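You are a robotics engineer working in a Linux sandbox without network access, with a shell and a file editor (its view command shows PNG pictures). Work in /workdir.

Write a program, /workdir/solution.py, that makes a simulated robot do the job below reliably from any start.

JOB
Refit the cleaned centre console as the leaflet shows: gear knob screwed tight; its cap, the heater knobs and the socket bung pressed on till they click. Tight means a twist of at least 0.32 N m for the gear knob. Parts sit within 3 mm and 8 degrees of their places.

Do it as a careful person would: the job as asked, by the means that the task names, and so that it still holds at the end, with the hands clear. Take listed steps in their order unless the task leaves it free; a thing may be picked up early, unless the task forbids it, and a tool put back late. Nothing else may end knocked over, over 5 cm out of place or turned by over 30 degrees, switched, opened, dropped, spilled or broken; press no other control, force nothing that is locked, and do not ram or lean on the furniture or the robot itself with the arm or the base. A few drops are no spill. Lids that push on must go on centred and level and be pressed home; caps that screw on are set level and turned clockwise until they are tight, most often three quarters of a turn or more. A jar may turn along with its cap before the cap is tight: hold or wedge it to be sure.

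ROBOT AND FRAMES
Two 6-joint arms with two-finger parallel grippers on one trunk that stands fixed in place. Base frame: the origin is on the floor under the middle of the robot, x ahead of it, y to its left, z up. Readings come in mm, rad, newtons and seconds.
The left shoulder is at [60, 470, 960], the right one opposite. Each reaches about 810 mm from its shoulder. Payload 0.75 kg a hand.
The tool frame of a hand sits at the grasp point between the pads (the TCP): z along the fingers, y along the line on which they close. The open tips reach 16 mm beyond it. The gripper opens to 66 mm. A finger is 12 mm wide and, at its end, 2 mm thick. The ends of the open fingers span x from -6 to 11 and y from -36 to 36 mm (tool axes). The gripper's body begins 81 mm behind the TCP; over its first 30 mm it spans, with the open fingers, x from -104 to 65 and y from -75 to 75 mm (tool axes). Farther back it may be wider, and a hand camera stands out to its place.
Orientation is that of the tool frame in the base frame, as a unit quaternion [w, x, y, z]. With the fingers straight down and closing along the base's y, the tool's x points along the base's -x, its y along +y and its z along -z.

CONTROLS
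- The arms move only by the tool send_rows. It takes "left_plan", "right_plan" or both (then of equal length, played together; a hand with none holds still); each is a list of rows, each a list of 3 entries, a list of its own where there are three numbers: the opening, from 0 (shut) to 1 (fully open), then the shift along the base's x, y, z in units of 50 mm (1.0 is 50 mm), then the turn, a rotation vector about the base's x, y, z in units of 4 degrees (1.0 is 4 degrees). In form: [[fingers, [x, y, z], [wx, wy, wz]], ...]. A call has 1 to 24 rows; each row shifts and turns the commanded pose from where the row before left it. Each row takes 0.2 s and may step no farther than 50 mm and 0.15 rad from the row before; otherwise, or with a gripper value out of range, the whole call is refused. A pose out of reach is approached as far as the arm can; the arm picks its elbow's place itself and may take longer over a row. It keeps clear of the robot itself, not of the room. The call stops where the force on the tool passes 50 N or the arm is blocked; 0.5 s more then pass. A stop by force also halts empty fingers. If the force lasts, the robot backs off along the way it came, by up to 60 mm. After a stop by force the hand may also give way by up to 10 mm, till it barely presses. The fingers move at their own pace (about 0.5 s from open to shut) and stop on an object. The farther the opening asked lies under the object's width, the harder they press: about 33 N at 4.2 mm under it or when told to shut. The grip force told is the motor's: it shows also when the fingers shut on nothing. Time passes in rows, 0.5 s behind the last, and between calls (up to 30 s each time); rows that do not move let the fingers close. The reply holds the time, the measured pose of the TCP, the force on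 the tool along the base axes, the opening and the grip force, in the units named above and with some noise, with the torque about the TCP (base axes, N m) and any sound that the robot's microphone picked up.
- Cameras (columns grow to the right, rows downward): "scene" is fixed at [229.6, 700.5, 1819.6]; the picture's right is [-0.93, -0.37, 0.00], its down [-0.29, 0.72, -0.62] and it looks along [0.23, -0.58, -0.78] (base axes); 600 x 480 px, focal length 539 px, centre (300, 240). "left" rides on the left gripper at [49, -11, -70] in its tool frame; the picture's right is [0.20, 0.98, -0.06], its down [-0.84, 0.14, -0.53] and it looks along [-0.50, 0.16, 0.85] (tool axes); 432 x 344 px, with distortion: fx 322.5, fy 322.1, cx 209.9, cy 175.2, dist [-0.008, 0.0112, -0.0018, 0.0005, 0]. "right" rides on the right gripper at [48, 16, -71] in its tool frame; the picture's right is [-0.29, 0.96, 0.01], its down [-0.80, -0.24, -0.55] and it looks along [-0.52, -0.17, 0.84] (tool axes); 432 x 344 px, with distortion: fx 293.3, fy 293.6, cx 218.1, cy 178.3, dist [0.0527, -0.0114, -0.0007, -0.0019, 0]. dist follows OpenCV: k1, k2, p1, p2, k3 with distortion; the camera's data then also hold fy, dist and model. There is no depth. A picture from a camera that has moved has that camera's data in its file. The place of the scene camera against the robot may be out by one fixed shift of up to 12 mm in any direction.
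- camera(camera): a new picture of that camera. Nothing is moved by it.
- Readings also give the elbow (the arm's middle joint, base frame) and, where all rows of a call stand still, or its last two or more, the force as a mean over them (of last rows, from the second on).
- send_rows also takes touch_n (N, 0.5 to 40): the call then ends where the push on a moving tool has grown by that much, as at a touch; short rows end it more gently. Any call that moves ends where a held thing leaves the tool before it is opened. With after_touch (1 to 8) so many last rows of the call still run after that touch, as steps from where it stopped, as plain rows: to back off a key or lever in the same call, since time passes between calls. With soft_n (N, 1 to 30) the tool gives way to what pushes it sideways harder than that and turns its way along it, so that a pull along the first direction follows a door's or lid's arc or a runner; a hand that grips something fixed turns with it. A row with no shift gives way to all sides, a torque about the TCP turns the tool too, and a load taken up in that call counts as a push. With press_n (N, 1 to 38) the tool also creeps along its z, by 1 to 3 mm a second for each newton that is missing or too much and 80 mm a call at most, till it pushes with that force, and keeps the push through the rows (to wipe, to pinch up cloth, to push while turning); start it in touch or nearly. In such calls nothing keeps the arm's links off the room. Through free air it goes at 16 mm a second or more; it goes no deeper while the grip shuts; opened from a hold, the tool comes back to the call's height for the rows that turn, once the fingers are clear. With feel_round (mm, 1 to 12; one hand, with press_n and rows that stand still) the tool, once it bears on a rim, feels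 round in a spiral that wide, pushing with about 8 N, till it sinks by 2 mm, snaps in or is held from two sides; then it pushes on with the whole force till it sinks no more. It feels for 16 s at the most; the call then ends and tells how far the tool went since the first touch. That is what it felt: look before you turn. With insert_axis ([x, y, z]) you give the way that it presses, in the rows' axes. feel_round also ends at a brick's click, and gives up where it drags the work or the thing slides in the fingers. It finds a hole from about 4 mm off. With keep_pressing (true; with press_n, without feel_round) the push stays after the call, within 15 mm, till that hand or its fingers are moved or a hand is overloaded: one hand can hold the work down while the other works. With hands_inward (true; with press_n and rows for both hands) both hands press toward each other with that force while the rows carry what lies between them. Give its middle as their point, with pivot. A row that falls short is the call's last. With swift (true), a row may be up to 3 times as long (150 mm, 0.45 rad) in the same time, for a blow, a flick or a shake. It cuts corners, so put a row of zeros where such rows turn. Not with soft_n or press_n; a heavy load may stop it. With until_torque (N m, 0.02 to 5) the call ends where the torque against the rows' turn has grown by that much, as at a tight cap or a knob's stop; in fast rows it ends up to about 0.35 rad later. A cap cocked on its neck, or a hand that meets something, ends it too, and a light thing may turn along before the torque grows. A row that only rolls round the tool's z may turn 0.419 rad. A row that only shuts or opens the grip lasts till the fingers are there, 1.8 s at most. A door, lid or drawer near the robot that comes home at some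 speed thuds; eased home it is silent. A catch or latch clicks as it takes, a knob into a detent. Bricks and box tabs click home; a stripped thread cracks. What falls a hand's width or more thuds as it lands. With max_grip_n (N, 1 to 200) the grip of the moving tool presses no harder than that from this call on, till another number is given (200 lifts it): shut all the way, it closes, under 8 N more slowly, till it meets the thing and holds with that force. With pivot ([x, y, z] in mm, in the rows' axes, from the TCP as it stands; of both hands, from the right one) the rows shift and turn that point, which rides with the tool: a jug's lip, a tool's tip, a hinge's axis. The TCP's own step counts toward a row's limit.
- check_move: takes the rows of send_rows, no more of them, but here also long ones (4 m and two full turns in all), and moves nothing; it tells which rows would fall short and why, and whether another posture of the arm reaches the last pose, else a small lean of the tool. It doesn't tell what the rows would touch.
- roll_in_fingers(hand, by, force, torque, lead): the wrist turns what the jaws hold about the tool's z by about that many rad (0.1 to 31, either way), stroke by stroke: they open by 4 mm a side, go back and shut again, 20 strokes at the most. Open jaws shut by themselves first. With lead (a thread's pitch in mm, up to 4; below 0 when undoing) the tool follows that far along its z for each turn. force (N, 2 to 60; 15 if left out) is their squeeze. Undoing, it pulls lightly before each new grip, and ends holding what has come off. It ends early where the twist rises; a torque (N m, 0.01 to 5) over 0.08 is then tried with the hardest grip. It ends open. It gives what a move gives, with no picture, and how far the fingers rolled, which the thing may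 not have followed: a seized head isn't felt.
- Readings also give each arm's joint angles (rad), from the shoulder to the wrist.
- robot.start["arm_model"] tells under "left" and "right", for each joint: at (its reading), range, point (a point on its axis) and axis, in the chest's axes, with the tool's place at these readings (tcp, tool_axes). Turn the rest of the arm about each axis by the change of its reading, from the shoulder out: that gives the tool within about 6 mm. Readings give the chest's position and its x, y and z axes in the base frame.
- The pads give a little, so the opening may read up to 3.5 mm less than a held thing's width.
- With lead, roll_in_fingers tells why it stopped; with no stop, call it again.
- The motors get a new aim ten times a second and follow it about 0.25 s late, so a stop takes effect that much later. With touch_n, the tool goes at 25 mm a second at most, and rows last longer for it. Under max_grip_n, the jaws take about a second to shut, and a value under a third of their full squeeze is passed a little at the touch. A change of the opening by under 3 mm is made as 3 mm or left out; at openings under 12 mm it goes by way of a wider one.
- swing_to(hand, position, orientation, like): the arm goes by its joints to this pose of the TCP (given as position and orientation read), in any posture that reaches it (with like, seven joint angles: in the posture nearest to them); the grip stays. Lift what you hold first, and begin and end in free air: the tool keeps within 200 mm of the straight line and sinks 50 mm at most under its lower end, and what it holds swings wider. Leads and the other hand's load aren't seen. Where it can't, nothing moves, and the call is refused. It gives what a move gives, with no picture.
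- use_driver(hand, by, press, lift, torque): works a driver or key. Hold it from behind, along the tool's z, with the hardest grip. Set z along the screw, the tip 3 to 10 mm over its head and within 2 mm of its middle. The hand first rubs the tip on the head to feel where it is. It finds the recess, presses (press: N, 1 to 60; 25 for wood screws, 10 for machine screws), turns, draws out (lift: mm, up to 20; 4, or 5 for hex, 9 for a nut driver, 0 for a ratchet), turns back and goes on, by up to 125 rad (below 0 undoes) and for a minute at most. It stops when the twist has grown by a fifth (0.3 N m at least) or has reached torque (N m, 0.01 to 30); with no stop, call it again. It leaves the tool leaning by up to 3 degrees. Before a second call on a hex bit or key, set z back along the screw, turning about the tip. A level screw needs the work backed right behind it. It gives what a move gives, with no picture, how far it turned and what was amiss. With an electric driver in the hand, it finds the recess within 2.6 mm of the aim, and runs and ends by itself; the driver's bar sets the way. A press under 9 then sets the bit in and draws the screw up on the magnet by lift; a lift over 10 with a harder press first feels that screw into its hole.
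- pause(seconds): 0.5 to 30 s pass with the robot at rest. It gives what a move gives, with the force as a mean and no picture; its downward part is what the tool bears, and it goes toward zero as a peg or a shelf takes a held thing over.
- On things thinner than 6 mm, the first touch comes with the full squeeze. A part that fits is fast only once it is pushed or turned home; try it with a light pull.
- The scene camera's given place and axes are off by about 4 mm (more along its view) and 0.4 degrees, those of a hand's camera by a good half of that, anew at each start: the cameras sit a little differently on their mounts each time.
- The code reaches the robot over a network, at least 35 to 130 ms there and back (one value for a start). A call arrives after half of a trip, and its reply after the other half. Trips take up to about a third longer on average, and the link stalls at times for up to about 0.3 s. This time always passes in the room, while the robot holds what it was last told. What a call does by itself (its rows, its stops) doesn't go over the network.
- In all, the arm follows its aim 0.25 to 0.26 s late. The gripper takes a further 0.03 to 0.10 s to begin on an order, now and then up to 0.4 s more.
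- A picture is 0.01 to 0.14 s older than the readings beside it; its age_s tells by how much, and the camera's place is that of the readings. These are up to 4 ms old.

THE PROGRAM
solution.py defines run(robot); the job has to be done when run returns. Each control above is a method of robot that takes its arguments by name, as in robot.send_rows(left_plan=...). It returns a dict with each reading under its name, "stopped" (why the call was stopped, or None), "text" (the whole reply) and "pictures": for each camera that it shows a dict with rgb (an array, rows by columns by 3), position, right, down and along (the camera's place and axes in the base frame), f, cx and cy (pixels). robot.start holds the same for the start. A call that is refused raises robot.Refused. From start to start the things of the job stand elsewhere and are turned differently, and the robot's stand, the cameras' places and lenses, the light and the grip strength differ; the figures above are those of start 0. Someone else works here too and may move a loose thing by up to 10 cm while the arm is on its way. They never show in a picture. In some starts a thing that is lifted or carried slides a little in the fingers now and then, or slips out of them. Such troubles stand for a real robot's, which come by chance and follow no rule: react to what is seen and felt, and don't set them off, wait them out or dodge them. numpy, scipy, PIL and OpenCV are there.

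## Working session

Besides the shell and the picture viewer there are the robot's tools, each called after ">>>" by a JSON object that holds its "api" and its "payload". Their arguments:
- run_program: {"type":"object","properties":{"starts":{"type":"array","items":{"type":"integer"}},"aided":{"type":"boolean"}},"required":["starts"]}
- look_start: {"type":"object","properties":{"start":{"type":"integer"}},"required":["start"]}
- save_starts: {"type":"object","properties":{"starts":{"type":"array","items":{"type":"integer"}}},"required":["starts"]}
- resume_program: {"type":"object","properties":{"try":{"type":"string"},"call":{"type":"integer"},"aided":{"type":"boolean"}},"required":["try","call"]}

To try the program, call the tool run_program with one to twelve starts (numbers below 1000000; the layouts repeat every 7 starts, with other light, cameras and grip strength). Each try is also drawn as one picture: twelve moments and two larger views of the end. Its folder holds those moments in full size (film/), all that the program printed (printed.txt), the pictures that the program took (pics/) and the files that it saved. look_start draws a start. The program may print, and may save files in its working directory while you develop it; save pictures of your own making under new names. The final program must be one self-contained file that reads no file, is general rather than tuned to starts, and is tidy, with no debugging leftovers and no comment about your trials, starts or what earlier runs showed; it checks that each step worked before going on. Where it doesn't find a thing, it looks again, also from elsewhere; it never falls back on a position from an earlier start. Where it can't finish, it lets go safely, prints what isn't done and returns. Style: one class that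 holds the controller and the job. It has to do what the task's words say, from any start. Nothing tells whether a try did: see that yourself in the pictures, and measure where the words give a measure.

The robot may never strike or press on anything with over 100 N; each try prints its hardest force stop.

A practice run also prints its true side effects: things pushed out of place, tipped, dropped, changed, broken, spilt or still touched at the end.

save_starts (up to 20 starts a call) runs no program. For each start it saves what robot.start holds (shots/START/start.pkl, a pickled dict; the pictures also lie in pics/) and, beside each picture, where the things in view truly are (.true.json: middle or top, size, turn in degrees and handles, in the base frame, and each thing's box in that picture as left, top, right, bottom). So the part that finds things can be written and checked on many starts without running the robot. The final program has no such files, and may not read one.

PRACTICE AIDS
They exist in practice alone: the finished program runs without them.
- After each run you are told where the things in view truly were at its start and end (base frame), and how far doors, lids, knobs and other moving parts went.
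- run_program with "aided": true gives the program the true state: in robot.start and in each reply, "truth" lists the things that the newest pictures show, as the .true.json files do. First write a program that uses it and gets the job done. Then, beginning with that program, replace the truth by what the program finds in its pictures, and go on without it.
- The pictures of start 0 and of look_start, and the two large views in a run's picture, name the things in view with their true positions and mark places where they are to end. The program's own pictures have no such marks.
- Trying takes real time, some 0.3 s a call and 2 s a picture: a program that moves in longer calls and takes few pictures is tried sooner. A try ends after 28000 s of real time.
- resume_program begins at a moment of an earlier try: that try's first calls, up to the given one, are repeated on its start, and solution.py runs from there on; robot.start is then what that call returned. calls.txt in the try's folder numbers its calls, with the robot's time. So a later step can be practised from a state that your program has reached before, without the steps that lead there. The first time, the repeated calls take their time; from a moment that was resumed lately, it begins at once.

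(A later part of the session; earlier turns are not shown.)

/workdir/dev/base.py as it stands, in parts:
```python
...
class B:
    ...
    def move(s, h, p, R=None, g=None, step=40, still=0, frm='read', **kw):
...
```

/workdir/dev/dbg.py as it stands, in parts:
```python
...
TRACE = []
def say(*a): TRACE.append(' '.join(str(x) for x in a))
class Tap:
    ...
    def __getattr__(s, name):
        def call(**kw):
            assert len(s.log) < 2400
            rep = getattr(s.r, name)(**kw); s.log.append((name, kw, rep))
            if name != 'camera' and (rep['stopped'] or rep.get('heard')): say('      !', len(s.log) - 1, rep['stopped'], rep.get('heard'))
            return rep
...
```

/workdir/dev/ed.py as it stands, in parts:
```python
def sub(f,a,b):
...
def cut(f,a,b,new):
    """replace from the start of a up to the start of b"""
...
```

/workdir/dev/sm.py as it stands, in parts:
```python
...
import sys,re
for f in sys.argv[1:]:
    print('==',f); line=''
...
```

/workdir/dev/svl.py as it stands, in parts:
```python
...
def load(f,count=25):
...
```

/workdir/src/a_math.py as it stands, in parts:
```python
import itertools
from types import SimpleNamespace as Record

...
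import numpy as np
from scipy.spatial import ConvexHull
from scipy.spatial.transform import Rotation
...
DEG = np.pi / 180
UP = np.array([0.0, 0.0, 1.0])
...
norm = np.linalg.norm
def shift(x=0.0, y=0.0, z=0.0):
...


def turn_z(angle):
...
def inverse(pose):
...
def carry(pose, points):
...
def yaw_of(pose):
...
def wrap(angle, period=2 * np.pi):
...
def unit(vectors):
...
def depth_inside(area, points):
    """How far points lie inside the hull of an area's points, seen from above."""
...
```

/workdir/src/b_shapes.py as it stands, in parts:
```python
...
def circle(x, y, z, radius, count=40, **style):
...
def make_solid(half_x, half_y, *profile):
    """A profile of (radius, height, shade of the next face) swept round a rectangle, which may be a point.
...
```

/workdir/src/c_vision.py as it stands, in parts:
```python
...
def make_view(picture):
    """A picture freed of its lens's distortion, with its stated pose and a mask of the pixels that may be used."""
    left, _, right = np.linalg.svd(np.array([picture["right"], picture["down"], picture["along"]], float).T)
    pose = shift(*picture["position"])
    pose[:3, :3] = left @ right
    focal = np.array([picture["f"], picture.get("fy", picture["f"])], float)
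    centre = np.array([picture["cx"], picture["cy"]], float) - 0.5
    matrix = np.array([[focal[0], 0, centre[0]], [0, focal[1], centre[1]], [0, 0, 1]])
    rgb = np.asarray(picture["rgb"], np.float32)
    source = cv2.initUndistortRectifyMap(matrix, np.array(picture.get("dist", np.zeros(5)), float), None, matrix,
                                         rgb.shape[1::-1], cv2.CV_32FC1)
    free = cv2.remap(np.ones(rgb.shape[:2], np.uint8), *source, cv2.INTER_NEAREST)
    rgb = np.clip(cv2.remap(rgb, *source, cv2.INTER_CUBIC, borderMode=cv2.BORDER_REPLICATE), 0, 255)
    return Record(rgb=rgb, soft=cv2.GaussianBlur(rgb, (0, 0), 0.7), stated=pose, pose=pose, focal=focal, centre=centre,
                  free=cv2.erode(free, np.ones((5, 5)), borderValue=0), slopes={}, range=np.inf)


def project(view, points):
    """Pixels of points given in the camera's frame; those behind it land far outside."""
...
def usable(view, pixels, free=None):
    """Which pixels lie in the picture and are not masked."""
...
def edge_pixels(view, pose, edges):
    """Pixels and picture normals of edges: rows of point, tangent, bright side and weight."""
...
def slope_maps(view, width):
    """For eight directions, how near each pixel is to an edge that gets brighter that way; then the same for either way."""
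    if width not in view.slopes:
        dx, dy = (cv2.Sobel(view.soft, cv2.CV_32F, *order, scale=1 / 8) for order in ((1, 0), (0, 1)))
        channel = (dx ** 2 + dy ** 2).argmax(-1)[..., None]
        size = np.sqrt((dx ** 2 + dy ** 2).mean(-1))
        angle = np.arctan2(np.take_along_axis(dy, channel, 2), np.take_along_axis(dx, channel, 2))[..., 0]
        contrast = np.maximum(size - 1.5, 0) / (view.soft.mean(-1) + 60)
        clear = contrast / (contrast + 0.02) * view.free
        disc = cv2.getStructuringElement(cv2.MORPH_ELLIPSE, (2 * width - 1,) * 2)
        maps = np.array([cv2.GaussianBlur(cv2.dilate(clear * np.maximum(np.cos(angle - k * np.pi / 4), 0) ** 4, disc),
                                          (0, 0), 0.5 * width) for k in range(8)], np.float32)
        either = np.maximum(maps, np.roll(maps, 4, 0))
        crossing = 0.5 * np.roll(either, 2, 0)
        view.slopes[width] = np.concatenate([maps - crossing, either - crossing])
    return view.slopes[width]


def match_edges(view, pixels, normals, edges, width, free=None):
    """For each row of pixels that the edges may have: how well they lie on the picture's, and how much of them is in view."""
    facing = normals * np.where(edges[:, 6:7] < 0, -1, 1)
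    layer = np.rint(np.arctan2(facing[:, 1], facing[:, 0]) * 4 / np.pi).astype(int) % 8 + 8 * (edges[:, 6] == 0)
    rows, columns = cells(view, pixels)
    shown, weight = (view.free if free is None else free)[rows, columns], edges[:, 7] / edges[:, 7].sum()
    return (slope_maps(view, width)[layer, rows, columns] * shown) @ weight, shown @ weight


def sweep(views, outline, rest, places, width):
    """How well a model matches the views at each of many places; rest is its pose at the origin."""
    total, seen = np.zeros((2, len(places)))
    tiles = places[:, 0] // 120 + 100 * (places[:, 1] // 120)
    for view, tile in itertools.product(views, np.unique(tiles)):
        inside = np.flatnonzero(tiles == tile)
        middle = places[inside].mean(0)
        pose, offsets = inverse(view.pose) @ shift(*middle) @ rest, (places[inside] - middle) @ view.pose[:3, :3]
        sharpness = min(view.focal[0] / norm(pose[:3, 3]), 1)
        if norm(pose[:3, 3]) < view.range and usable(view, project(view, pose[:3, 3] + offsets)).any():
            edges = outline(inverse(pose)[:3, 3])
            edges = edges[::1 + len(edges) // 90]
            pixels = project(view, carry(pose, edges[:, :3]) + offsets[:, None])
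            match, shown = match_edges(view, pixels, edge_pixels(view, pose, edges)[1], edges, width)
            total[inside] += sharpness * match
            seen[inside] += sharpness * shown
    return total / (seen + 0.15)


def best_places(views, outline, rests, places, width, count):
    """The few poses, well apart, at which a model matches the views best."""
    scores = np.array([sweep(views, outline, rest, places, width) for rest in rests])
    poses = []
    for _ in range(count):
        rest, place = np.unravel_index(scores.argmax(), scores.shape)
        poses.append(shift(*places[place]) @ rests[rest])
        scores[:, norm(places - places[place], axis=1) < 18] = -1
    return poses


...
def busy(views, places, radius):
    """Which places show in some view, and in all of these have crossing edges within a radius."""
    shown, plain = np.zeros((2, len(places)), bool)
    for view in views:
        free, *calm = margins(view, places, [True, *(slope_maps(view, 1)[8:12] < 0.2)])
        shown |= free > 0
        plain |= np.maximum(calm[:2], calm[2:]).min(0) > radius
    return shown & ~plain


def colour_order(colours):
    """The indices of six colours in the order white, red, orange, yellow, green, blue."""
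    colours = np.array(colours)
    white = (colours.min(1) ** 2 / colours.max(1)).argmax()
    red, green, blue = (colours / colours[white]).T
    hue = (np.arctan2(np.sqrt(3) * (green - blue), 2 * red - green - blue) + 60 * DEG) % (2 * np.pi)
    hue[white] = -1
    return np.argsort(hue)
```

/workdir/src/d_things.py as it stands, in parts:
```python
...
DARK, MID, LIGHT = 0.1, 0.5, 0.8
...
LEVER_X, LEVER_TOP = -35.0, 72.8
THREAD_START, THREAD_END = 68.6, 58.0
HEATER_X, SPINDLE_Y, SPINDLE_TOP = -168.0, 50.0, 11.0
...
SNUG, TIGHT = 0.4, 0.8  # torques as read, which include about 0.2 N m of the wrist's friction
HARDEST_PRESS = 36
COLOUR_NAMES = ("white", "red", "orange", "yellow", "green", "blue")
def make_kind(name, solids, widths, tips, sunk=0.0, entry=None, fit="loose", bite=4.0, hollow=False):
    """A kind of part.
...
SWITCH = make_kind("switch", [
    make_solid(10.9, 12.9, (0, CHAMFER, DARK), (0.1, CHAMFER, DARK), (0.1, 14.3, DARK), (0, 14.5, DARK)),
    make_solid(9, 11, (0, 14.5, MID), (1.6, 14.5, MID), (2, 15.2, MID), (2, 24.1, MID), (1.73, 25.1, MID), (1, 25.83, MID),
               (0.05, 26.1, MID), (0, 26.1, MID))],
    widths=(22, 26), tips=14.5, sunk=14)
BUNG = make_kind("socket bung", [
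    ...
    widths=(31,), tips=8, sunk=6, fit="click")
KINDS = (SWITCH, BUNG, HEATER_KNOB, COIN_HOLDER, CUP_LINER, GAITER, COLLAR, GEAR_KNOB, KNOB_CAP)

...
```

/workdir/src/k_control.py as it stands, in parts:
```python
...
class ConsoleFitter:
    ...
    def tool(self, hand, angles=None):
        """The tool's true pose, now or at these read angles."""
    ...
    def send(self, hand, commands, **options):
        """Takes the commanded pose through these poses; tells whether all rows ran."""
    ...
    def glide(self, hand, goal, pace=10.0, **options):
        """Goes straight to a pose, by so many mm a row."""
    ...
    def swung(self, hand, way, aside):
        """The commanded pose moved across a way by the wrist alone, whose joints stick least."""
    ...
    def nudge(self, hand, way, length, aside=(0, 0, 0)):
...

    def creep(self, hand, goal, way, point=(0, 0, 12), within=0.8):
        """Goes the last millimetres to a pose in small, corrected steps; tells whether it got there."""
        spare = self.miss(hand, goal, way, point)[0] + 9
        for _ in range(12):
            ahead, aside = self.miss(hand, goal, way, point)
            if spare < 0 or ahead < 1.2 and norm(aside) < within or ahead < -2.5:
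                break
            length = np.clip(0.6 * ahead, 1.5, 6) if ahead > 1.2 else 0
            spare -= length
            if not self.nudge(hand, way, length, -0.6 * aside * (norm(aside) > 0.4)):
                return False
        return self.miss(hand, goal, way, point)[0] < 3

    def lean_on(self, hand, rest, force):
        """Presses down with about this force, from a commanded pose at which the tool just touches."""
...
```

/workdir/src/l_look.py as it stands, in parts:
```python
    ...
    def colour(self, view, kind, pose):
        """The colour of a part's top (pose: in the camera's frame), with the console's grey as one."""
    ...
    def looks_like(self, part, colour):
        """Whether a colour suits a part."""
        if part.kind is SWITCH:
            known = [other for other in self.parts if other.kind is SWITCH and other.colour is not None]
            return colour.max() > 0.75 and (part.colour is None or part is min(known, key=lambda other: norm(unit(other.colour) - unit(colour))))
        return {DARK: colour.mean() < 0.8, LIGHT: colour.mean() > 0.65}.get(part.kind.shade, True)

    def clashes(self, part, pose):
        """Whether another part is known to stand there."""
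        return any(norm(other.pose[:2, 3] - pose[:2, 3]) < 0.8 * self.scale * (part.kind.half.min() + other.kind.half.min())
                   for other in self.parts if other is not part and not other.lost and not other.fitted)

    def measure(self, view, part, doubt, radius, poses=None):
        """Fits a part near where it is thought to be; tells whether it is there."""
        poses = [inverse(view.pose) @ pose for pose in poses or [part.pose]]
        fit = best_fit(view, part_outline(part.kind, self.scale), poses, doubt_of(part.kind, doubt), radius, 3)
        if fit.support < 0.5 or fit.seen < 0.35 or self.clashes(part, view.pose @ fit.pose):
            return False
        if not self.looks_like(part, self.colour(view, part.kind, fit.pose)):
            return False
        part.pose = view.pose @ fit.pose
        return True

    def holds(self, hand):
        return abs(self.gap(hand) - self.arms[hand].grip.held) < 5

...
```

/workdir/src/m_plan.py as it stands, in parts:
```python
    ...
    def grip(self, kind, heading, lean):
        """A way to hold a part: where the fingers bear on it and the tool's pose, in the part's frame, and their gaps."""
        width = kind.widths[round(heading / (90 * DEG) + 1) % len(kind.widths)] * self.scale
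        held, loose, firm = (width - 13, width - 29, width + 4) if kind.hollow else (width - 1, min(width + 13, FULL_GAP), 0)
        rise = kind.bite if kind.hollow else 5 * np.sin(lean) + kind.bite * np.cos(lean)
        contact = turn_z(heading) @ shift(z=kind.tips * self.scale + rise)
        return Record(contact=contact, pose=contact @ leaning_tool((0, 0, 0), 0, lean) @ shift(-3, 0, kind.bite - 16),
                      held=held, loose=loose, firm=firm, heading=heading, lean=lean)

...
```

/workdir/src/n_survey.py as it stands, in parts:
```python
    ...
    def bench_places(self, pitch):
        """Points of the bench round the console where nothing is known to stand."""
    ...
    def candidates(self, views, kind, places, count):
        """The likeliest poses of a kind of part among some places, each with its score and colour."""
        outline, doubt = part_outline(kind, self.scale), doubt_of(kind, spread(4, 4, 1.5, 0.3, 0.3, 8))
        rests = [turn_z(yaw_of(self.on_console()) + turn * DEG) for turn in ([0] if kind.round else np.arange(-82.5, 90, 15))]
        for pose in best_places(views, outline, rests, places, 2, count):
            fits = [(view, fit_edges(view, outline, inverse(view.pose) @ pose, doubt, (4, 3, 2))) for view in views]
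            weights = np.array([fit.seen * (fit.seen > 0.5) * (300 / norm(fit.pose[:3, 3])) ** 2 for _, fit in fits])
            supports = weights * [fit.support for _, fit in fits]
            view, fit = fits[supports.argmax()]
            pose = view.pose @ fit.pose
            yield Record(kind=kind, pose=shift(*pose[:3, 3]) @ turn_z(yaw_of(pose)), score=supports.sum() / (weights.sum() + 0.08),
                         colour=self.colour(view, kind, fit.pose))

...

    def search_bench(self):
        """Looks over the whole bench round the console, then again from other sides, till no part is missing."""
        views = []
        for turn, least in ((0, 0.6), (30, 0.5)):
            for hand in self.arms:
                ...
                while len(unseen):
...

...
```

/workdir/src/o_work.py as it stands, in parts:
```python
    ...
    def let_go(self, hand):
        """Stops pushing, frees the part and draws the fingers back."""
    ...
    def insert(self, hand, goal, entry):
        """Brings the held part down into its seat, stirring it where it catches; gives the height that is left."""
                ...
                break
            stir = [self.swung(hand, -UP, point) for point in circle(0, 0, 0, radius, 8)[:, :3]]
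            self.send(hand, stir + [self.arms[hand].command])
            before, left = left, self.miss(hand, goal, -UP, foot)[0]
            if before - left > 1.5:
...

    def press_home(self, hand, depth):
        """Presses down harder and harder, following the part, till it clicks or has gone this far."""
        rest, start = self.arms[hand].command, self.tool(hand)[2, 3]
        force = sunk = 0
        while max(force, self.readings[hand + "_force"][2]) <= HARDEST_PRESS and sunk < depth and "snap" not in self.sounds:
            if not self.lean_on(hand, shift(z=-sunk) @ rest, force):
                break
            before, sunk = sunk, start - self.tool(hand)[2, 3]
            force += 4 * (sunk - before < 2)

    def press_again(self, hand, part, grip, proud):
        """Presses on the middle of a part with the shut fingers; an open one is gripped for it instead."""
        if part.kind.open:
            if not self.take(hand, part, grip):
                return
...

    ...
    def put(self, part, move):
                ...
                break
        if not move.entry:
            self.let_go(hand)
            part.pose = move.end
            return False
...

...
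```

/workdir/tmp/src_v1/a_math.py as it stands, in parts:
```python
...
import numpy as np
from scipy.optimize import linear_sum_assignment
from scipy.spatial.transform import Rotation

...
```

```bash
cd /workdir && cat > tmp/e.py <<'E'
import sys; sys.path.insert(0,'dev')
from ed import *
cut('src/d_things.py','    widths=(22, 26), tips=14.5','KINDS = (','''    widths=(22, 26), tips=16, sunk=14)
BUNG = make_kind("socket bung", [
    make_solid(0, 0, (0, 0, MID), (9.1, 0, MID), (10, 0.9, MID), (10, 15.1, DARK), (12.3, 15.1, DARK), (12.3, 27.7, DARK),
               (10, 30, DARK), (7.6, 30, MID), (4.9, 30, DARK), (0, 30, DARK))],
    widths=(24,), tips=18, sunk=15.4, fit="click")
HEATER_KNOB = make_kind("heater knob", [
    make_solid(0, 0, (0, 0, DARK), (15.6, 0, DARK), (16.8, 1.2, DARK), (17.1, 14.6, LIGHT), (17.1, 18.2, DARK), (14.7, 20, DARK),
               (0, 20, DARK))],
    widths=(34,), tips=5, entry=SPINDLE_TOP, fit="click")
COIN_HOLDER = make_kind("coin holder", [
    make_solid(12.1, 45.1, (0, 0, 0.3), (4.7, 0, 0.3), (4.9, 28.5, 0.3), (4.2, 29.2, 0.45), (2.3, 29.2, 0.3), (2.3, 4.2, 0.3),
               (1.9, 3.4, 0.3), (1.1, 3, 0.3), (0, 3, 0.3))],
    widths=(34, 100), tips=18, sunk=16)
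CUP_LINER = make_kind("cup liner", [
    make_solid(0, 0, (0, 0, DARK), (27.4, 0, DARK), (29, 1.6, DARK), (29, 44.2, LIGHT), (29, 47.3, DARK), (27.8, 47.4, DARK),
               (26.1, 47.4, DARK), (26.1, 7.4, DARK), (25.6, 6.4, DARK), (24.6, 5.9, DARK), (0, 5.9, DARK))],
    widths=(52,), tips=37, sunk=36, bite=10, hollow=True)
GAITER = make_kind("gaiter", [
    make_solid(39, 35, (0, 0, MID), (2.7, 0, MID), (2.7, 8.4, LIGHT), (0, 8.4, LIGHT)),
    make_solid(0, 0, (0, 8.4, DARK), (34.8, 8.4, DARK), (29.2, 18.5, DARK), (20.5, 32, DARK), (12.8, 40.5, DARK),
               (12.8, 54, DARK), (5.6, 54, DARK), (5.6, 10, DARK), (0, 10, DARK))],
    widths=(25.6,), tips=42, sunk=6, entry=LEVER_TOP + 6)
COLLAR = make_kind("collar", [
    make_solid(0, 0, (5.3, 0, MID), (13.9, 0, MID), (15, 1.1, MID), (15, 9.5, LIGHT), (5.3, 9.5, DARK), (5.3, 0, DARK))],
    widths=(30,), tips=1.5, entry=LEVER_TOP - 48)
GEAR_KNOB = make_kind("gear knob", [
    make_solid(0, 0, (0, 0, DARK), (12.4, 0, DARK), (12.8, 0.4, DARK), (12.8, 8.6, DARK), (19.6, 18.3, DARK), (21.9, 25.5, DARK),
               (22, 35.7, DARK), (20.7, 39.3, DARK), (16.1, 46, DARK), (11.3, 46, DARK), (11.3, 39.3, DARK), (0, 39.3, DARK))],
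    widths=(44,), tips=16, entry=LEVER_TOP - THREAD_START, fit="screw", bite=13)
KNOB_CAP = make_kind("knob cap", [
    make_solid(0, 0, (0, 0, MID), (7.1, 0, MID), (10, 2.9, MID), (10, 5.5, MID), (15, 5.5, MID), (15.5, 6, MID),
               (15.5, 13.4, LIGHT), (14.1, 15.1, LIGHT), (0, 15.1, LIGHT))],
    widths=(31,), tips=8, sunk=6, fit="click")
''')
# lighter pictures
sub('src/c_vision.py','return Record(rgb=rgb, soft=cv2.GaussianBlur(rgb, (0, 0), 0.7), stated=pose, pose=pose, focal=focal, centre=centre,\n                  free=',
 'return Record(rgb=rgb.astype(np.uint8), soft=cv2.GaussianBlur(rgb, (0, 0), 0.7), stated=pose, pose=pose, focal=focal,\n                  centre=centre, free=')
sub('src/c_vision.py','''    """For eight directions, how near each pixel is to an edge that gets brighter that way; then the same for either way."""''',
'''    """For eight directions, how near (percent) each pixel is to an edge that gets brighter that way; then for either way."""''')
sub('src/c_vision.py','np.concatenate([maps - crossing, either - crossing])','np.rint(100 * np.concatenate([maps - crossing, either - crossing])).astype(np.int8)')
sub('src/c_vision.py','[layer, rows, columns] * shown) @ weight, shown','[layer, rows, columns] * shown) @ weight / 100, shown')
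cut('src/c_vision.py','def sweep(','def best_places','''def remembered(outline):
    """An outline that is worked out only once for all eyes in about the same direction."""
    cached = functools.cache(lambda direction: outline(400 * unit(np.array(direction))))
    return lambda eye: cached(tuple(np.rint(8 * unit(eye))))


def sweep(views, outline, rests, places, width):
    """How well a model matches the views at each of many places, in each of its rests (poses at the origin)."""
    total, seen = np.zeros((2, len(rests), len(places)))
    tiles, outline = places[:, 0] // 120 + 100 * (places[:, 1] // 120), remembered(outline)
    for view in views:
        points = carry(inverse(view.pose), places)
        shown = usable(view, project(view, points), cv2.dilate(view.free, np.ones((3, 3)))) & (norm(points, axis=1) < view.range)
        for tile, (index, rest) in itertools.product(np.unique(tiles[shown]), enumerate(rests)):
            inside = np.flatnonzero(shown & (tiles == tile))
            pose = inverse(view.pose) @ shift(*places[inside].mean(0)) @ rest
            edges, sharpness = outline(inverse(pose)[:3, 3]), min(view.focal[0] / norm(pose[:3, 3]), 1)
            edges = edges[::1 + len(edges) // 80]
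            pixels = project(view, edges[:, :3] @ pose[:3, :3].T + points[inside, None])
            match, share = match_edges(view, pixels, edge_pixels(view, pose, edges)[1], edges, width)
            total[index, inside] += sharpness * match
            seen[index, inside] += sharpness * share
    return total / (seen + 0.15)


''')
sub('src/c_vision.py','np.array([sweep(views, outline, rest, places, width) for rest in rests])','sweep(views, outline, rests, places, width)')
sub('src/c_vision.py',', cv2.dilate(view.free, np.ones((3, 3))))',')')
sub('src/a_math.py','import itertools\n','import functools\nimport itertools\n')
sub('src/a_math.py','from scipy.spatial import','from scipy.optimize import linear_sum_assignment\nfrom scipy.spatial import')
sub('src/c_vision.py','slope_maps(view, 1)[8:12] < 0.2','slope_maps(view, 2)[8:12] < 20')
cut('src/c_vision.py','def colour_order',None,'''def tint(colours):
    """Hue as a complex number, whose length falls short of one only for nearly grey colours."""
    chroma = colours @ np.exp(2j * np.pi / 3 * np.arange(3))
    return chroma / np.maximum(np.abs(chroma), 0.22 * colours.max(-1) + 1e-6)


def colour_order(colours):
    """The indices of six colours in the order white, red, orange, yellow, green, blue."""
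    colours = np.array(colours, float)
    white = (colours.min(1) ** 2 / colours.max(1)).argmax()
    hue = (np.angle(tint(colours / colours[white])) + 60 * DEG) % (2 * np.pi)
    hue[white] = -1
    return np.argsort(hue)


''')
cut('src/l_look.py','''        if part.kind is SWITCH:
            known''','    def clashes','''        if part.kind is not SWITCH:
            return {DARK: colour.mean() < 0.95, LIGHT: colour.mean() > 0.8}.get(part.kind.shade, True)
        if part.colour is None:
            return colour.max() > 0.7
        known = np.array([other.colour for other in self.parts if other.kind is SWITCH and other.colour is not None])
        return colour.max() > 0.7 and abs(tint(colour) - tint(part.colour)) < abs(tint(colour) - tint(known)).min() + 0.2

''')
cut('src/n_survey.py','''            yield Record(kind=kind, pose''','    def search_bench','''            colour = np.average([self.colour(view, kind, fit.pose) for view, fit in fits], axis=0, weights=supports + 1e-6)
            yield Record(kind=kind, pose=shift(*pose[:3, 3]) @ turn_z(yaw_of(pose)), colour=colour,
                         score=supports.sum() / (weights.sum() + 0.08))

    def identify(self, views, least):
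        """Finds lost parts in some views, and shares the likely spots among them so that they match best in all."""
        bench, lost, found = self.bench_places(3.5), [part for part in self.parts if part.lost], []
        bench = bench[depth_inside(self.ground, bench) > -5]
        for kind in KINDS:
            count = sum(part.kind is kind for part in lost)
            places = bench[busy(views, bench + kind.height * UP, kind.half.max() + 6)] if count else []
            if len(places):
                found += self.candidates(views, kind, places, 2 * count + 6)
        spots = {}
        found.sort(key=lambda thing: -thing.score)
        for thing in found:
            spots.setdefault(next(n for n, other in enumerate(found) if self.overlap(thing, other)), []).append(thing)
        choices = [[next((thing for thing in spot if thing.kind is part.kind and self.looks_like(part, thing.colour)
                          and not self.clashes(part, thing.pose)), Record(score=0)) for spot in spots.values()] for part in lost]
        gains = np.array([[max(thing.score - least, 0) for thing in row] for row in choices])
        for row, column in zip(*linear_sum_assignment(-gains)):
            part, thing = lost[row], choices[row][column]
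            if thing.score > least:
                part.pose, part.lost = thing.pose, False
                part.colour = thing.colour if part.colour is None else part.colour

''')
cut('src/l_look.py','    def clashes','    def measure','''    def overlap(self, thing, other):
        return norm(thing.pose[:2, 3] - other.pose[:2, 3]) < 0.8 * self.scale * (thing.kind.half.min() + other.kind.half.min())

    def clashes(self, part, pose):
        """Whether another loose part is known to stand there."""
        return any(self.overlap(Record(kind=part.kind, pose=pose), other)
                   for other in self.parts if other is not part and not other.lost and not other.fitted)

''')
sub('src/l_look.py','self.arms[hand].grip.held) < 5','self.arms[hand].grip.held) < 8')
sub('src/m_plan.py','(width - 13, width - 29,','(width - 16, width - 30,')
sub('src/d_things.py','HARDEST_PRESS = 36','HARDEST_PRESS = 42')
cut('src/o_work.py','    def press_home(','    def press_again','''    def press_home(self, hand, depth):
        """Presses down harder and harder, following the part, till it clicks or has gone this far."""
        rest, start = self.arms[hand].command, self.tool(hand)[2, 3]
        force = sunk = 0
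        while sunk < depth and "snap" not in self.sounds:
            if max(force, self.readings[hand + "_force"][2]) > HARDEST_PRESS:
                self.stir(hand, 2.5)
                return
            if not self.lean_on(hand, shift(z=-sunk) @ rest, force):
                return
            before, sunk = sunk, start - self.tool(hand)[2, 3]
            force += 4 * (sunk - before < 2)

''')
sub('src/o_work.py','''            stir = [self.swung(hand, -UP, point) for point in circle(0, 0, 0, radius, 8)[:, :3]]
            self.send(hand, stir + [self.arms[hand].command])
''','''            self.stir(hand, radius)
''')
sub('src/k_control.py','''    def creep(''','''    def stir(self, hand, radius):
        """Takes the fingertips once round a small level circle."""
        self.send(hand, [self.swung(hand, -UP, point) for point in circle(0, 0, 0, radius, 8)[:, :3]] + [self.arms[hand].command])

    def unload(self, hand):
        """Eases the push off till the tool begins to rise."""
        self.glide(hand, self.tool(hand), learn=0)
        start = self.tool(hand)[2, 3]
        for _ in range(8):
            if self.tool(hand)[2, 3] > start + 0.4 or not self.nudge(hand, UP, 2):
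                break

    def creep(''')
sub('src/o_work.py','''        if not move.entry:
            self.let_go(hand)''','''        if not move.entry:
            self.unload(hand)
            self.let_go(hand)''')
sub('dev/dbg.py',"say('      !', len(s.log) - 1, rep['stopped'], rep.get('heard'))","say('      !', len(s.log) - 1, str(rep['stopped']).replace('stopped in row', '').replace('the force on the tool passed its limit at', 'F')[:60], rep.get('heard'))")
E
python tmp/e.py; python dev/build.py dev/dbg.py; python -V
cat > tmp/id.py <<'E'
import sys,resource; sys.path.insert(0,'dev')
from svl import *
for f in sys.argv[1:] or [g[7:-4] for g in sorted(glob.glob('tmp/sv_*.pkl'))]:
    J,views,T=load(f,31); S.TRACE.clear(); t=time.time(); J.identify(views,.6); t=time.time()-t; bad=[]
    for p in J.parts:
        c=[(norm(x[2][:2,3]-p.pose[:2,3]),abs(wrap(yaw_of(x[2])-yaw_of(p.pose),np.pi))/DEG*(not p.kind.round)) for x in T if x[1]==p.kind.name]
        if p.lost or c and (min(c)[0]>7 or min(c)[1]>5): bad.append((p.name,p.lost,np.round(min(c or [0]))))
    print(f,'%.0fs'%t,resource.getrusage(0).ru_maxrss//1000,bad,' | '.join(l.split()[2][:3]+' '+' '.join(x[2:] for x in l.split() if x[:2]=='0.') for l in S.TRACE if 'cand' in l),[int(np.angle(tint(p.colour))/DEG) for p in J.parts[:6] if not p.lost]); del views
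E
python tmp/id.py
```

```text
Python 3.13.15
020_start0 23s 282 [] swi 95 95 94 91 91 90 68 65 | soc 83 45 43 | hea 93 90 53 51 | coi 71 57 55 | cup 85 81 47 42 | gai 89 31 31 | col 92 53 52 | gea 86 39 37 | kno 80 72 69 [51, -15, 4, 138, -149, 35]
023_start1 28s 370 [] swi 92 90 90 89 84 83 65 62 | soc 82 49 47 | hea 91 87 50 48 | coi 68 54 41 | cup 87 82 35 31 | gai 87 33 31 | col 83 56 51 | gea 87 37 36 | kno 79 75 74 [54, 25, -1, 129, -150, -44]
023_start3 24s 370 [] swi 92 88 87 86 84 83 67 65 | soc 79 48 45 | hea 89 88 54 51 | coi 69 57 49 | cup 82 79 41 36 | gai 83 34 30 | col 88 58 58 | gea 88 46 43 | kno 80 78 78 [39, 129, -5, -123, -151, 60]
023_start4 23s 370 [] swi 88 87 83 81 81 79 66 63 | soc 76 46 45 | hea 89 84 49 47 | coi 86 64 61 | cup 74 74 49 39 | gai 78 39 31 | col 81 51 49 | gea 80 36 35 | kno 80 79 79 [26, -141, -113, 54, 5, 134]
023_start6 24s 370 [] swi 96 92 92 90 87 81 66 64 | soc 82 52 45 | hea 90 89 52 51 | coi 79 60 56 | cup 83 78 45 36 | gai 84 34 32 | col 85 60 55 | gea 82 44 39 | kno 84 75 66 [20, 49, -8, -149, 124, -146]
023_start7 25s 379 [] swi 95 93 93 90 83 83 68 66 | soc 88 47 43 | hea 93 89 49 47 | coi 73 53 44 | cup 86 84 40 36 | gai 86 27 27 | col 92 57 52 | gea 80 42 40 | kno 81 73 64 [-119, -141, 56, 30, 135, 4]
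```

>>> {"api": "run_program", "payload": {"starts": [2,3,4,5,7,8], "aided": true}}

```text
start 2: the program ran to its end; ended at 1723 s after 1432 calls; force stops 2, the hardest at 50 N; side effects: none; picture: runs/025_start2/film.png
truly, at the start (base frame, mm): centre console middle [584.0, -61.0, 803.0], turned -88.0 degrees; red switch middle [415.0, 225.0, 755.0], turned -100.0 degrees; blue switch middle [364.0, 31.0, 755.0], turned -50.0 degrees; white switch middle [478.0, 332.0, 755.0], turned -52.0 degrees; orange switch middle [317.0, 90.0, 755.0], turned -109.0 degrees; yellow switch middle [420.0, 319.0, 755.0], turned -87.0 degrees; green switch middle [309.0, 242.0, 755.0], turned -79.0 degrees; cup liner middle [477.0, -387.0, 766.0], turned -85.0 degrees; cup liner middle [543.0, -533.0, 766.0], turned -80.0 degrees; coin holder middle [662.0, -495.0, 756.0], turned -74.0 degrees; gear gaiter middle [602.0, -405.0, 769.0], turned -73.0 degrees; gaiter collar middle [681.0, 296.0, 746.0], turned -103.0 degrees; gear knob middle [743.0, -304.0, 765.0], turned -68.0 degrees; knob cap middle [673.0, -346.0, 749.0], turned -90.0 degrees; heater knob middle [557.0, 239.0, 751.0], turned -44.0 degrees; heater knob middle [475.0, 240.0, 751.0], turned -80.0 degrees
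truly, at the end (base frame, mm): centre console middle [586.0, -61.0, 803.0], turned -89.0 degrees; red switch middle [539.0, 56.0, 787.0], turned -89.0 degrees; blue switch middle [583.0, 57.0, 787.0], turned -89.0 degrees; white switch middle [628.0, 58.0, 787.0], turned -89.0 degrees; orange switch middle [542.0, -107.0, 787.0], turned -89.0 degrees; yellow switch middle [587.0, -106.0, 787.0], turned -89.0 degrees; green switch middle [631.0, -105.0, 787.0], turned -88.0 degrees; cup liner middle [629.0, -171.0, 776.0], turned 4.0 degrees; cup liner middle [548.0, -174.0, 776.0], turned -36.0 degrees; coin holder middle [591.0, -240.0, 786.0], turned -89.0 degrees; gear gaiter middle [585.0, -25.0, 817.0], turned -3.0 degrees; gaiter collar middle [681.0, 296.0, 746.0], turned -103.0 degrees; gear knob middle [743.0, -304.0, 765.0], turned -68.0 degrees; knob cap middle [673.0, -346.0, 749.0], turned -90.0 degrees; heater knob middle [528.0, 115.0, 799.0], turned -59.0 degrees; heater knob middle [634.0, 118.0, 799.0], turned 10.0 degrees
Stopped because the gaiter would not go home. Not fitted: gaiter, collar, gear knob, knob cap.
real 1581s

start 3: the program ran to its end; ended at 1679 s after 1268 calls; force stops 0; side effects: none; picture: runs/025_start3/film.png
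truly, at the start (base frame, mm): centre console middle [522.0, -181.0, 791.0], turned -97.0 degrees; red switch middle [495.0, 214.0, 748.0], turned -105.0 degrees; blue switch middle [420.0, 96.0, 748.0], turned -105.0 degrees; green switch middle [418.0, 150.0, 748.0], turned -90.0 degrees; orange switch middle [513.0, 101.0, 748.0], turned -92.0 degrees; yellow switch middle [481.0, 318.0, 748.0], turned -94.0 degrees; white switch middle [617.0, 313.0, 748.0], turned -129.0 degrees; cup liner middle [369.0, -329.0, 758.0], turned -71.0 degrees; cup liner middle [361.0, -418.0, 758.0], turned -81.0 degrees; coin holder middle [512.0, -556.0, 749.0], turned -101.0 degrees; gear gaiter middle [470.0, -457.0, 761.0], turned -87.0 degrees; gaiter collar middle [740.0, 256.0, 740.0], turned -99.0 degrees; gear knob middle [625.0, -442.0, 757.0], turned -112.0 degrees; knob cap middle [726.0, -423.0, 742.0], turned -79.0 degrees; heater knob middle [550.0, 194.0, 745.0], turned -93.0 degrees; heater knob middle [550.0, 248.0, 745.0], turned -77.0 degrees
truly, at the end (base frame, mm): centre console middle [524.0, -179.0, 791.0], turned -97.0 degrees; red switch middle [497.0, -69.0, 777.0], turned -97.0 degrees; blue switch middle [536.0, -73.0, 777.0], turned -97.0 degrees; green switch middle [576.0, -78.0, 777.0], turned -97.0 degrees; orange switch middle [479.0, -213.0, 777.0], turned -97.0 degrees; yellow switch middle [519.0, -218.0, 777.0], turned -97.0 degrees; white switch middle [558.0, -223.0, 777.0], turned -97.0 degrees; cup liner middle [476.0, -273.0, 767.0], turned -70.0 degrees; coin holder middle [504.0, -338.0, 776.0], turned -97.0 degrees; gear gaiter middle [527.0, -146.0, 798.0], turned -97.0 degrees; gaiter collar middle [527.0, -146.0, 828.0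], turned -97.0 degrees; gear knob middle [528.0, -146.0, 855.0], turned 152.0 degrees; knob cap middle [528.0, -146.0, 880.0], turned -48.0 degrees; heater knob middle [496.0, -15.0, 788.0], turned -153.0 degrees; heater knob middle [590.0, -26.0, 788.0], turned -18.0 degrees; socket bung middle [543.0, -21.0, 777.0], turned -128.0 degrees
real 1620s

start 4: the program ran to its end; ended at 546 s after 383 calls; force stops 0; side effects: none; picture: runs/025_start4/film.png
truly, at the start (base frame, mm): centre console middle [521.0, -13.0, 800.0], turned -101.0 degrees; red switch middle [483.0, 301.0, 755.0], turned -80.0 degrees; blue switch middle [365.0, 231.0, 755.0], turned -118.0 degrees; green switch middle [384.0, 312.0, 755.0], turned -123.0 degrees; orange switch middle [415.0, 217.0, 755.0], turned -96.0 degrees; white switch middle [503.0, 344.0, 755.0], turned -81.0 degrees; yellow switch middle [414.0, 414.0, 755.0], turned -79.0 degrees; cup liner middle [493.0, -314.0, 766.0], turned -74.0 degrees; cup liner middle [506.0, -438.0, 766.0], turned -46.0 degrees; coin holder middle [619.0, -435.0, 756.0], turned -90.0 degrees; gear gaiter middle [587.0, -311.0, 769.0], turned -81.0 degrees; gaiter collar middle [647.0, 392.0, 747.0], turned -94.0 degrees; gear knob middle [686.0, -283.0, 765.0], turned -115.0 degrees; knob cap middle [675.0, -363.0, 750.0], turned -101.0 degrees; heater knob middle [678.0, 161.0, 752.0], turned -48.0 degrees; heater knob middle [586.0, 262.0, 752.0], turned -66.0 degrees
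truly, at the end (base frame, mm): centre console middle [521.0, -13.0, 800.0], turned -101.0 degrees; red switch middle [502.0, 102.0, 785.0], turned -100.0 degrees; blue switch middle [542.0, 94.0, 785.0], turned -100.0 degrees; green switch middle [581.0, 86.0, 785.0], turned -101.0 degrees; orange switch middle [474.0, -45.0, 785.0], turned -100.0 degrees; white switch middle [514.0, -52.0, 785.0], turned -101.0 degrees; yellow switch middle [554.0, -60.0, 785.0], turned -101.0 degrees; cup liner middle [493.0, -314.0, 766.0], turned -74.0 degrees; cup liner middle [506.0, -438.0, 766.0], turned -46.0 degrees; coin holder middle [619.0, -435.0, 756.0], turned -90.0 degrees; gear gaiter middle [587.0, -311.0, 769.0], turned -81.0 degrees; gaiter collar middle [647.0, 392.0, 747.0], turned -94.0 degrees; gear knob middle [686.0, -283.0, 765.0], turned -115.0 degrees; knob cap middle [675.0, -363.0, 750.0], turned -101.0 degrees; heater knob middle [678.0, 161.0, 752.0], turned -48.0 degrees; heater knob middle [586.0, 262.0, 752.0], turned -66.0 degrees
Stopped because no hand can take the socket bung where it lies. Not fitted: socket bung, heater knob, heater knob, cup liner, cup liner, coin holder, gaiter, collar, gear knob, knob cap.
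real 422s

start 5: the program ran to its end; ended at 1775 s after 1321 calls; force stops 2, the hardest at 53 N; side effects: none; picture: runs/025_start5/film.png
truly, at the start (base frame, mm): centre console middle [497.0, -20.0, 805.0], turned -91.0 degrees; red switch middle [423.0, 317.0, 761.0], turned -93.0 degrees; blue switch middle [360.0, 195.0, 761.0], turned -85.0 degrees; green switch middle [377.0, 373.0, 761.0], turned -73.0 degrees; orange switch middle [449.0, 256.0, 761.0], turned -83.0 degrees; white switch middle [461.0, 412.0, 761.0], turned -102.0 degrees; yellow switch middle [384.0, 453.0, 761.0], turned -110.0 degrees; cup liner middle [435.0, -297.0, 771.0], turned -97.0 degrees; cup liner middle [437.0, -403.0, 771.0], turned -79.0 degrees; coin holder middle [589.0, -416.0, 762.0], turned -103.0 degrees; gear gaiter middle [558.0, -323.0, 774.0], turned -76.0 degrees; gaiter collar middle [619.0, 451.0, 753.0], turned -57.0 degrees; gear knob middle [665.0, -291.0, 770.0], turned -88.0 degrees; knob cap middle [733.0, -366.0, 755.0], turned -99.0 degrees; heater knob middle [541.0, 326.0, 758.0], turned -88.0 degrees; heater knob middle [541.0, 407.0, 758.0], turned -66.0 degrees
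truly, at the end (base frame, mm): centre console middle [491.0, -20.0, 805.0], turned -88.0 degrees; red switch middle [447.0, 88.0, 791.0], turned -88.0 degrees; blue switch middle [487.0, 89.0, 791.0], turned -88.0 degrees; green switch middle [528.0, 91.0, 791.0], turned -88.0 degrees; orange switch middle [453.0, -62.0, 791.0], turned -88.0 degrees; white switch middle [493.0, -60.0, 791.0], turned -88.0 degrees; yellow switch middle [534.0, -59.0, 791.0], turned -88.0 degrees; cup liner middle [532.0, -120.0, 780.0], turned -93.0 degrees; cup liner middle [458.0, -123.0, 780.0], turned -46.0 degrees; coin holder middle [497.0, -184.0, 790.0], turned -88.0 degrees; gear gaiter middle [490.0, 14.0, 812.0], turned -88.0 degrees; gaiter collar middle [490.0, 14.0, 843.0], turned -145.0 degrees; gear knob middle [490.0, 14.0, 870.0], turned -115.0 degrees; knob cap middle [733.0, -366.0, 755.0], turned -99.0 degrees; heater knob middle [534.0, 145.0, 802.0], turned -101.0 degrees; heater knob middle [437.0, 141.0, 802.0], turned -96.0 degrees
Stopped because the gear knob was not found. Not fitted: gear knob, knob cap.
real 1721s

start 7: the program ran to its end; ended at 1509 s after 1102 calls; force stops 0; side effects: none; picture: runs/025_start7/film.png
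truly, at the start (base frame, mm): centre console middle [547.0, -70.0, 805.0], turned -80.0 degrees; red switch middle [545.0, 271.0, 755.0], turned -105.0 degrees; blue switch middle [446.0, 196.0, 755.0], turned -82.0 degrees; yellow switch middle [451.0, 373.0, 755.0], turned -102.0 degrees; orange switch middle [515.0, 212.0, 755.0], turned -132.0 degrees; green switch middle [519.0, 332.0, 755.0], turned -91.0 degrees; white switch middle [487.0, 259.0, 755.0], turned -85.0 degrees; cup liner middle [488.0, -359.0, 767.0], turned -78.0 degrees; cup liner middle [411.0, -478.0, 767.0], turned -82.0 degrees; coin holder middle [538.0, -497.0, 757.0], turned -74.0 degrees; gear gaiter middle [605.0, -371.0, 771.0], turned -100.0 degrees; gaiter collar middle [746.0, 319.0, 747.0], turned -89.0 degrees; gear knob middle [731.0, -341.0, 766.0], turned -93.0 degrees; knob cap middle [705.0, -502.0, 749.0], turned -100.0 degrees; heater knob middle [642.0, 216.0, 752.0], turned -97.0 degrees; heater knob middle [620.0, 314.0, 752.0], turned -83.0 degrees
truly, at the end (base frame, mm): centre console middle [547.0, -70.0, 805.0], turned -80.0 degrees; red switch middle [481.0, 40.0, 789.0], turned -80.0 degrees; blue switch middle [525.0, 49.0, 789.0], turned -80.0 degrees; yellow switch middle [570.0, 56.0, 789.0], turned -80.0 degrees; orange switch middle [510.0, -123.0, 789.0], turned -80.0 degrees; green switch middle [555.0, -115.0, 789.0], turned -80.0 degrees; white switch middle [599.0, -106.0, 789.0], turned -80.0 degrees; cup liner middle [527.0, -188.0, 777.0], turned -63.0 degrees; cup liner middle [607.0, -174.0, 777.0], turned 8.0 degrees; coin holder middle [579.0, -250.0, 788.0], turned -80.0 degrees; gear gaiter middle [540.0, -32.0, 813.0], turned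 -80.0 degrees; gaiter collar middle [540.0, -33.0, 847.0], turned -127.0 degrees; gear knob middle [540.0, -33.0, 877.0], turned -179.0 degrees; knob cap middle [540.0, -33.0, 904.0], turned -40.0 degrees; heater knob middle [568.0, 118.0, 801.0], turned -111.0 degrees; heater knob middle [462.0, 99.0, 801.0], turned -113.0 degrees
real 1490s

start 8: the program ran to its end; ended at 1321 s after 971 calls; force stops 0; side effects: none; picture: runs/025_start8/film.png
truly, at the start (base frame, mm): centre console middle [504.0, -127.0, 789.0], turned -76.0 degrees; red switch middle [351.0, 226.0, 743.0], turned -100.0 degrees; blue switch middle [277.0, 12.0, 743.0], turned -88.0 degrees; yellow switch middle [360.0, 342.0, 743.0], turned -91.0 degrees; orange switch middle [253.0, 59.0, 743.0], turned -126.0 degrees; green switch middle [316.0, 84.0, 743.0], turned -124.0 degrees; white switch middle [307.0, 281.0, 743.0], turned -97.0 degrees; cup liner middle [373.0, -375.0, 754.0], turned -84.0 degrees; cup liner middle [423.0, -473.0, 754.0], turned -51.0 degrees; coin holder middle [608.0, -531.0, 744.0], turned -64.0 degrees; gear gaiter middle [548.0, -406.0, 757.0], turned -70.0 degrees; gaiter collar middle [599.0, 325.0, 735.0], turned -51.0 degrees; gear knob middle [723.0, -258.0, 753.0], turned -103.0 degrees; knob cap middle [722.0, -393.0, 738.0], turned -93.0 degrees; heater knob middle [429.0, 133.0, 740.0], turned -87.0 degrees; heater knob middle [446.0, 207.0, 740.0], turned -114.0 degrees
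truly, at the end (base frame, mm): centre console middle [504.0, -127.0, 789.0], turned -76.0 degrees; red switch middle [439.0, -30.0, 774.0], turned -76.0 degrees; blue switch middle [479.0, -20.0, 774.0], turned -76.0 degrees; orange switch middle [474.0, -177.0, 774.0], turned -76.0 degrees; green switch middle [514.0, -168.0, 774.0], turned -76.0 degrees; white switch middle [554.0, -157.0, 774.0], turned -77.0 degrees; cup liner middle [565.0, -219.0, 763.0], turned -69.0 degrees; cup liner middle [492.0, -236.0, 764.0], turned -22.0 degrees; coin holder middle [544.0, -289.0, 773.0], turned -77.0 degrees; gear gaiter middle [497.0, -94.0, 795.0], turned -76.0 degrees; gaiter collar middle [497.0, -94.0, 827.0], turned -7.0 degrees; gear knob middle [496.0, -94.0, 854.0], turned 38.0 degrees; knob cap middle [496.0, -94.0, 879.0], turned -63.0 degrees; heater knob middle [418.0, 22.0, 785.0], turned -86.0 degrees; heater knob middle [513.0, 45.0, 785.0], turned 156.0 degrees; socket bung middle [465.0, 33.0, 774.0], turned -72.0 degrees
real 1336s
```

```bash
cd /workdir; cat >> dev/sm.py <<'E'
E
python - <<'E'
import re
s=open('dev/sm.py').read()
s=s.replace("for f in sys.argv[1:]:","""_print=print
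def print(*a):
    l=' '.join(a).replace(' c! s',' s')
    plain=re.fullmatch(r'[a-z ]+\\d+:( [LR]\\d+/[\\d.]+(\\(rest\\))? m[7-9]\\d+ h(100|[7-9]\\d) h(100|[7-9]\\d)( c[23])?( s-?\\d+){1,3})+( snap P\\d+)?( c[23])? i-?[01]\\.\\d\\((100|[7-9]\\d)\\)',l)
    if not plain or '-a' in sys.argv: _print(l)
for f in [a for a in sys.argv[1:] if a!='-a']:""")
open('dev/sm.py','w').write(s)
E
python dev/sm.py $(cd runs; ls -d 025_*)
```

```text
== 025_start2
 c25 c4 c6 survey 135 [580.8 -64.1 788.4] k 1.057 243s
white switch 135: L44/5.3 m10!138 SEARCH138 L44/5.2 m67 h88 h91 s13 s0 i0.3(99)
green switch 234: L0/0.3(rest) m92 L0/0.3(rest) m88 h97 h98 s-1 R32/3.1 m81 h94~2 h85 s12 s0 i0.1(95)
gaiter 649: R36/2.7 m74 h67 h59 s72 s8 P34 i6.2(70)@712 P34 i6.1(70)@737 P32 i6.6(69)@768 R36/2.4 m69 h52 h64 s6 P36 i6.5(69)@822 P28 i6.6(70)@851 P32 i6.5(72)@876 R36/2.4 m72 h55 h56 s66 s50 s6 P37 i5.9(71)@933 <957 6 (right): F 50 N (the readings are from after the sto None> P1 i6.2(74)@962 P30 i6.2(71)@987 R36/2.4 m70 h51 h57 s8 P35 i5.9(71)@1045 P26 i6.3(73)@1071 P29 i6.2(69)@1102 R36/2.4 m71 h51 h61 s67 s61 s26 s6 P35 i6.1(72)@1161 P30 i5.9(72)@1185 P26 i6.1(71)@1209 R36/2.4 m72 h56 h60 s6 <1261 2 (right): F 50 N (the readings are from after the sto None> P1 i5.8(71)@1266 P31 i6.0(70)@1291 P31 i6.3(73)@1319 R36/2.4 m72 h61 h61 s59 s54 s7 P33 i6.2(71)@1381 P30 i6.6(70)@1405 P34 i6.6(72)@1430
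== 025_start3
 c18 c3 c16 survey 89 [ 522.8 -181.4  777.3] k 0.946 167s
socket bung 520: L32/2.9 m81 h89 h89 s10 s6 snap P33 c4 i-0.2(96)
cup liner 632: R0/1.3 m94 h89 h80 s32 s29 P42 i0.4(94)
gaiter 750: R8/0.5 m89 h94 h91~3 s6 s3 P38 iinf(79)@807/t5 R8/0.5 m82/t5 h73/t4 h86 s0 i0.3(84)
collar 844: L40/5.4(rest) m88 h73 h87~3 s-1 R8/2.2 m95 h92 h86 s0 i0.7(71)
gear knob 929: R8/0.3 m91 h79 h74 s-1 screw952 .................... i-0.2(77)
knob cap 1221: R28/2.6 m92 h95 h79 s4 s2 snap P26 <1262 None pop> i2.1(89)
== 025_start4
 c19 c4 c6 survey 78 [525.5 -10.  786.3] k 0.970 162s
red switch 181: L4/1.5 m85 h99 h98~3 s0 i0.3(96)
socket bung 380:
== 025_start5
 c18 c9 c5 survey 137 [497.7 -25.3 793. ] k 0.970 248s
yellow switch 248: L0/0.3(rest) m89 h99 h99 s2 R20/1.9 m96 h97 h98 c2 s4 P38 i0.8(100)
cup liner 580: R4/1.7 m94 h93 h85 s28 <628 4 (right): F 53 N (the readings are from after the sto None> P4 i0.1(94)
cup liner 633: R0/1.3 m94 h94 h75 s30 s27 s25 P42 i-0.0(94)
coin holder 684: R0/1.0 m68 h91~3 h91 s-2 i-1.4(92)
collar 756: L20/3.0 m97 h96 h90 s1 i0.7(62)
gear knob 789: R24/1.4 m90 h87 h92 s-2 screw814 ............................. c! iinf(83)@1160 L24/1.0 h82 <1183 3 (left): F 50 N (the readings are from after the stop None> SEARCH1187
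== 025_start7
 c6 c3 c3 survey 88 [547.2 -68.9 789.5] k 1.078 175s
white switch 192: L0/0.2(rest) m91 h99 h99 s1 R24/2.1 m15!240 SEARCH240 R28/3.6 m91 h93 h92~4 s13 s0 i0.4(99)
heater knob 488: L4/0.8 m95 h82 h76 snap s-0 P12 i0.1(94)
cup liner 524: R16/2.5 m92 h88 h88 s0 c! i0.4(87)
gear knob 705: R32/1.9 m86 h73 h75 s0 screw731 ......................... i-0.1(74)
== 025_start8
 c37 c2 c11 c2 survey 77 [ 508.4 -120.   774.5] k 0.984 173s
cup liner 431: R4/1.6 m95 h90 h76 s33 P42 i0.2(97)
cup liner 484: R0/1.3 m95 h90 h67 s32 P33 i0.1(94)
gear knob 641: R40/3.2 m86 h71~2 h83 s-1 screw667 ..................... i0.0(82)
```

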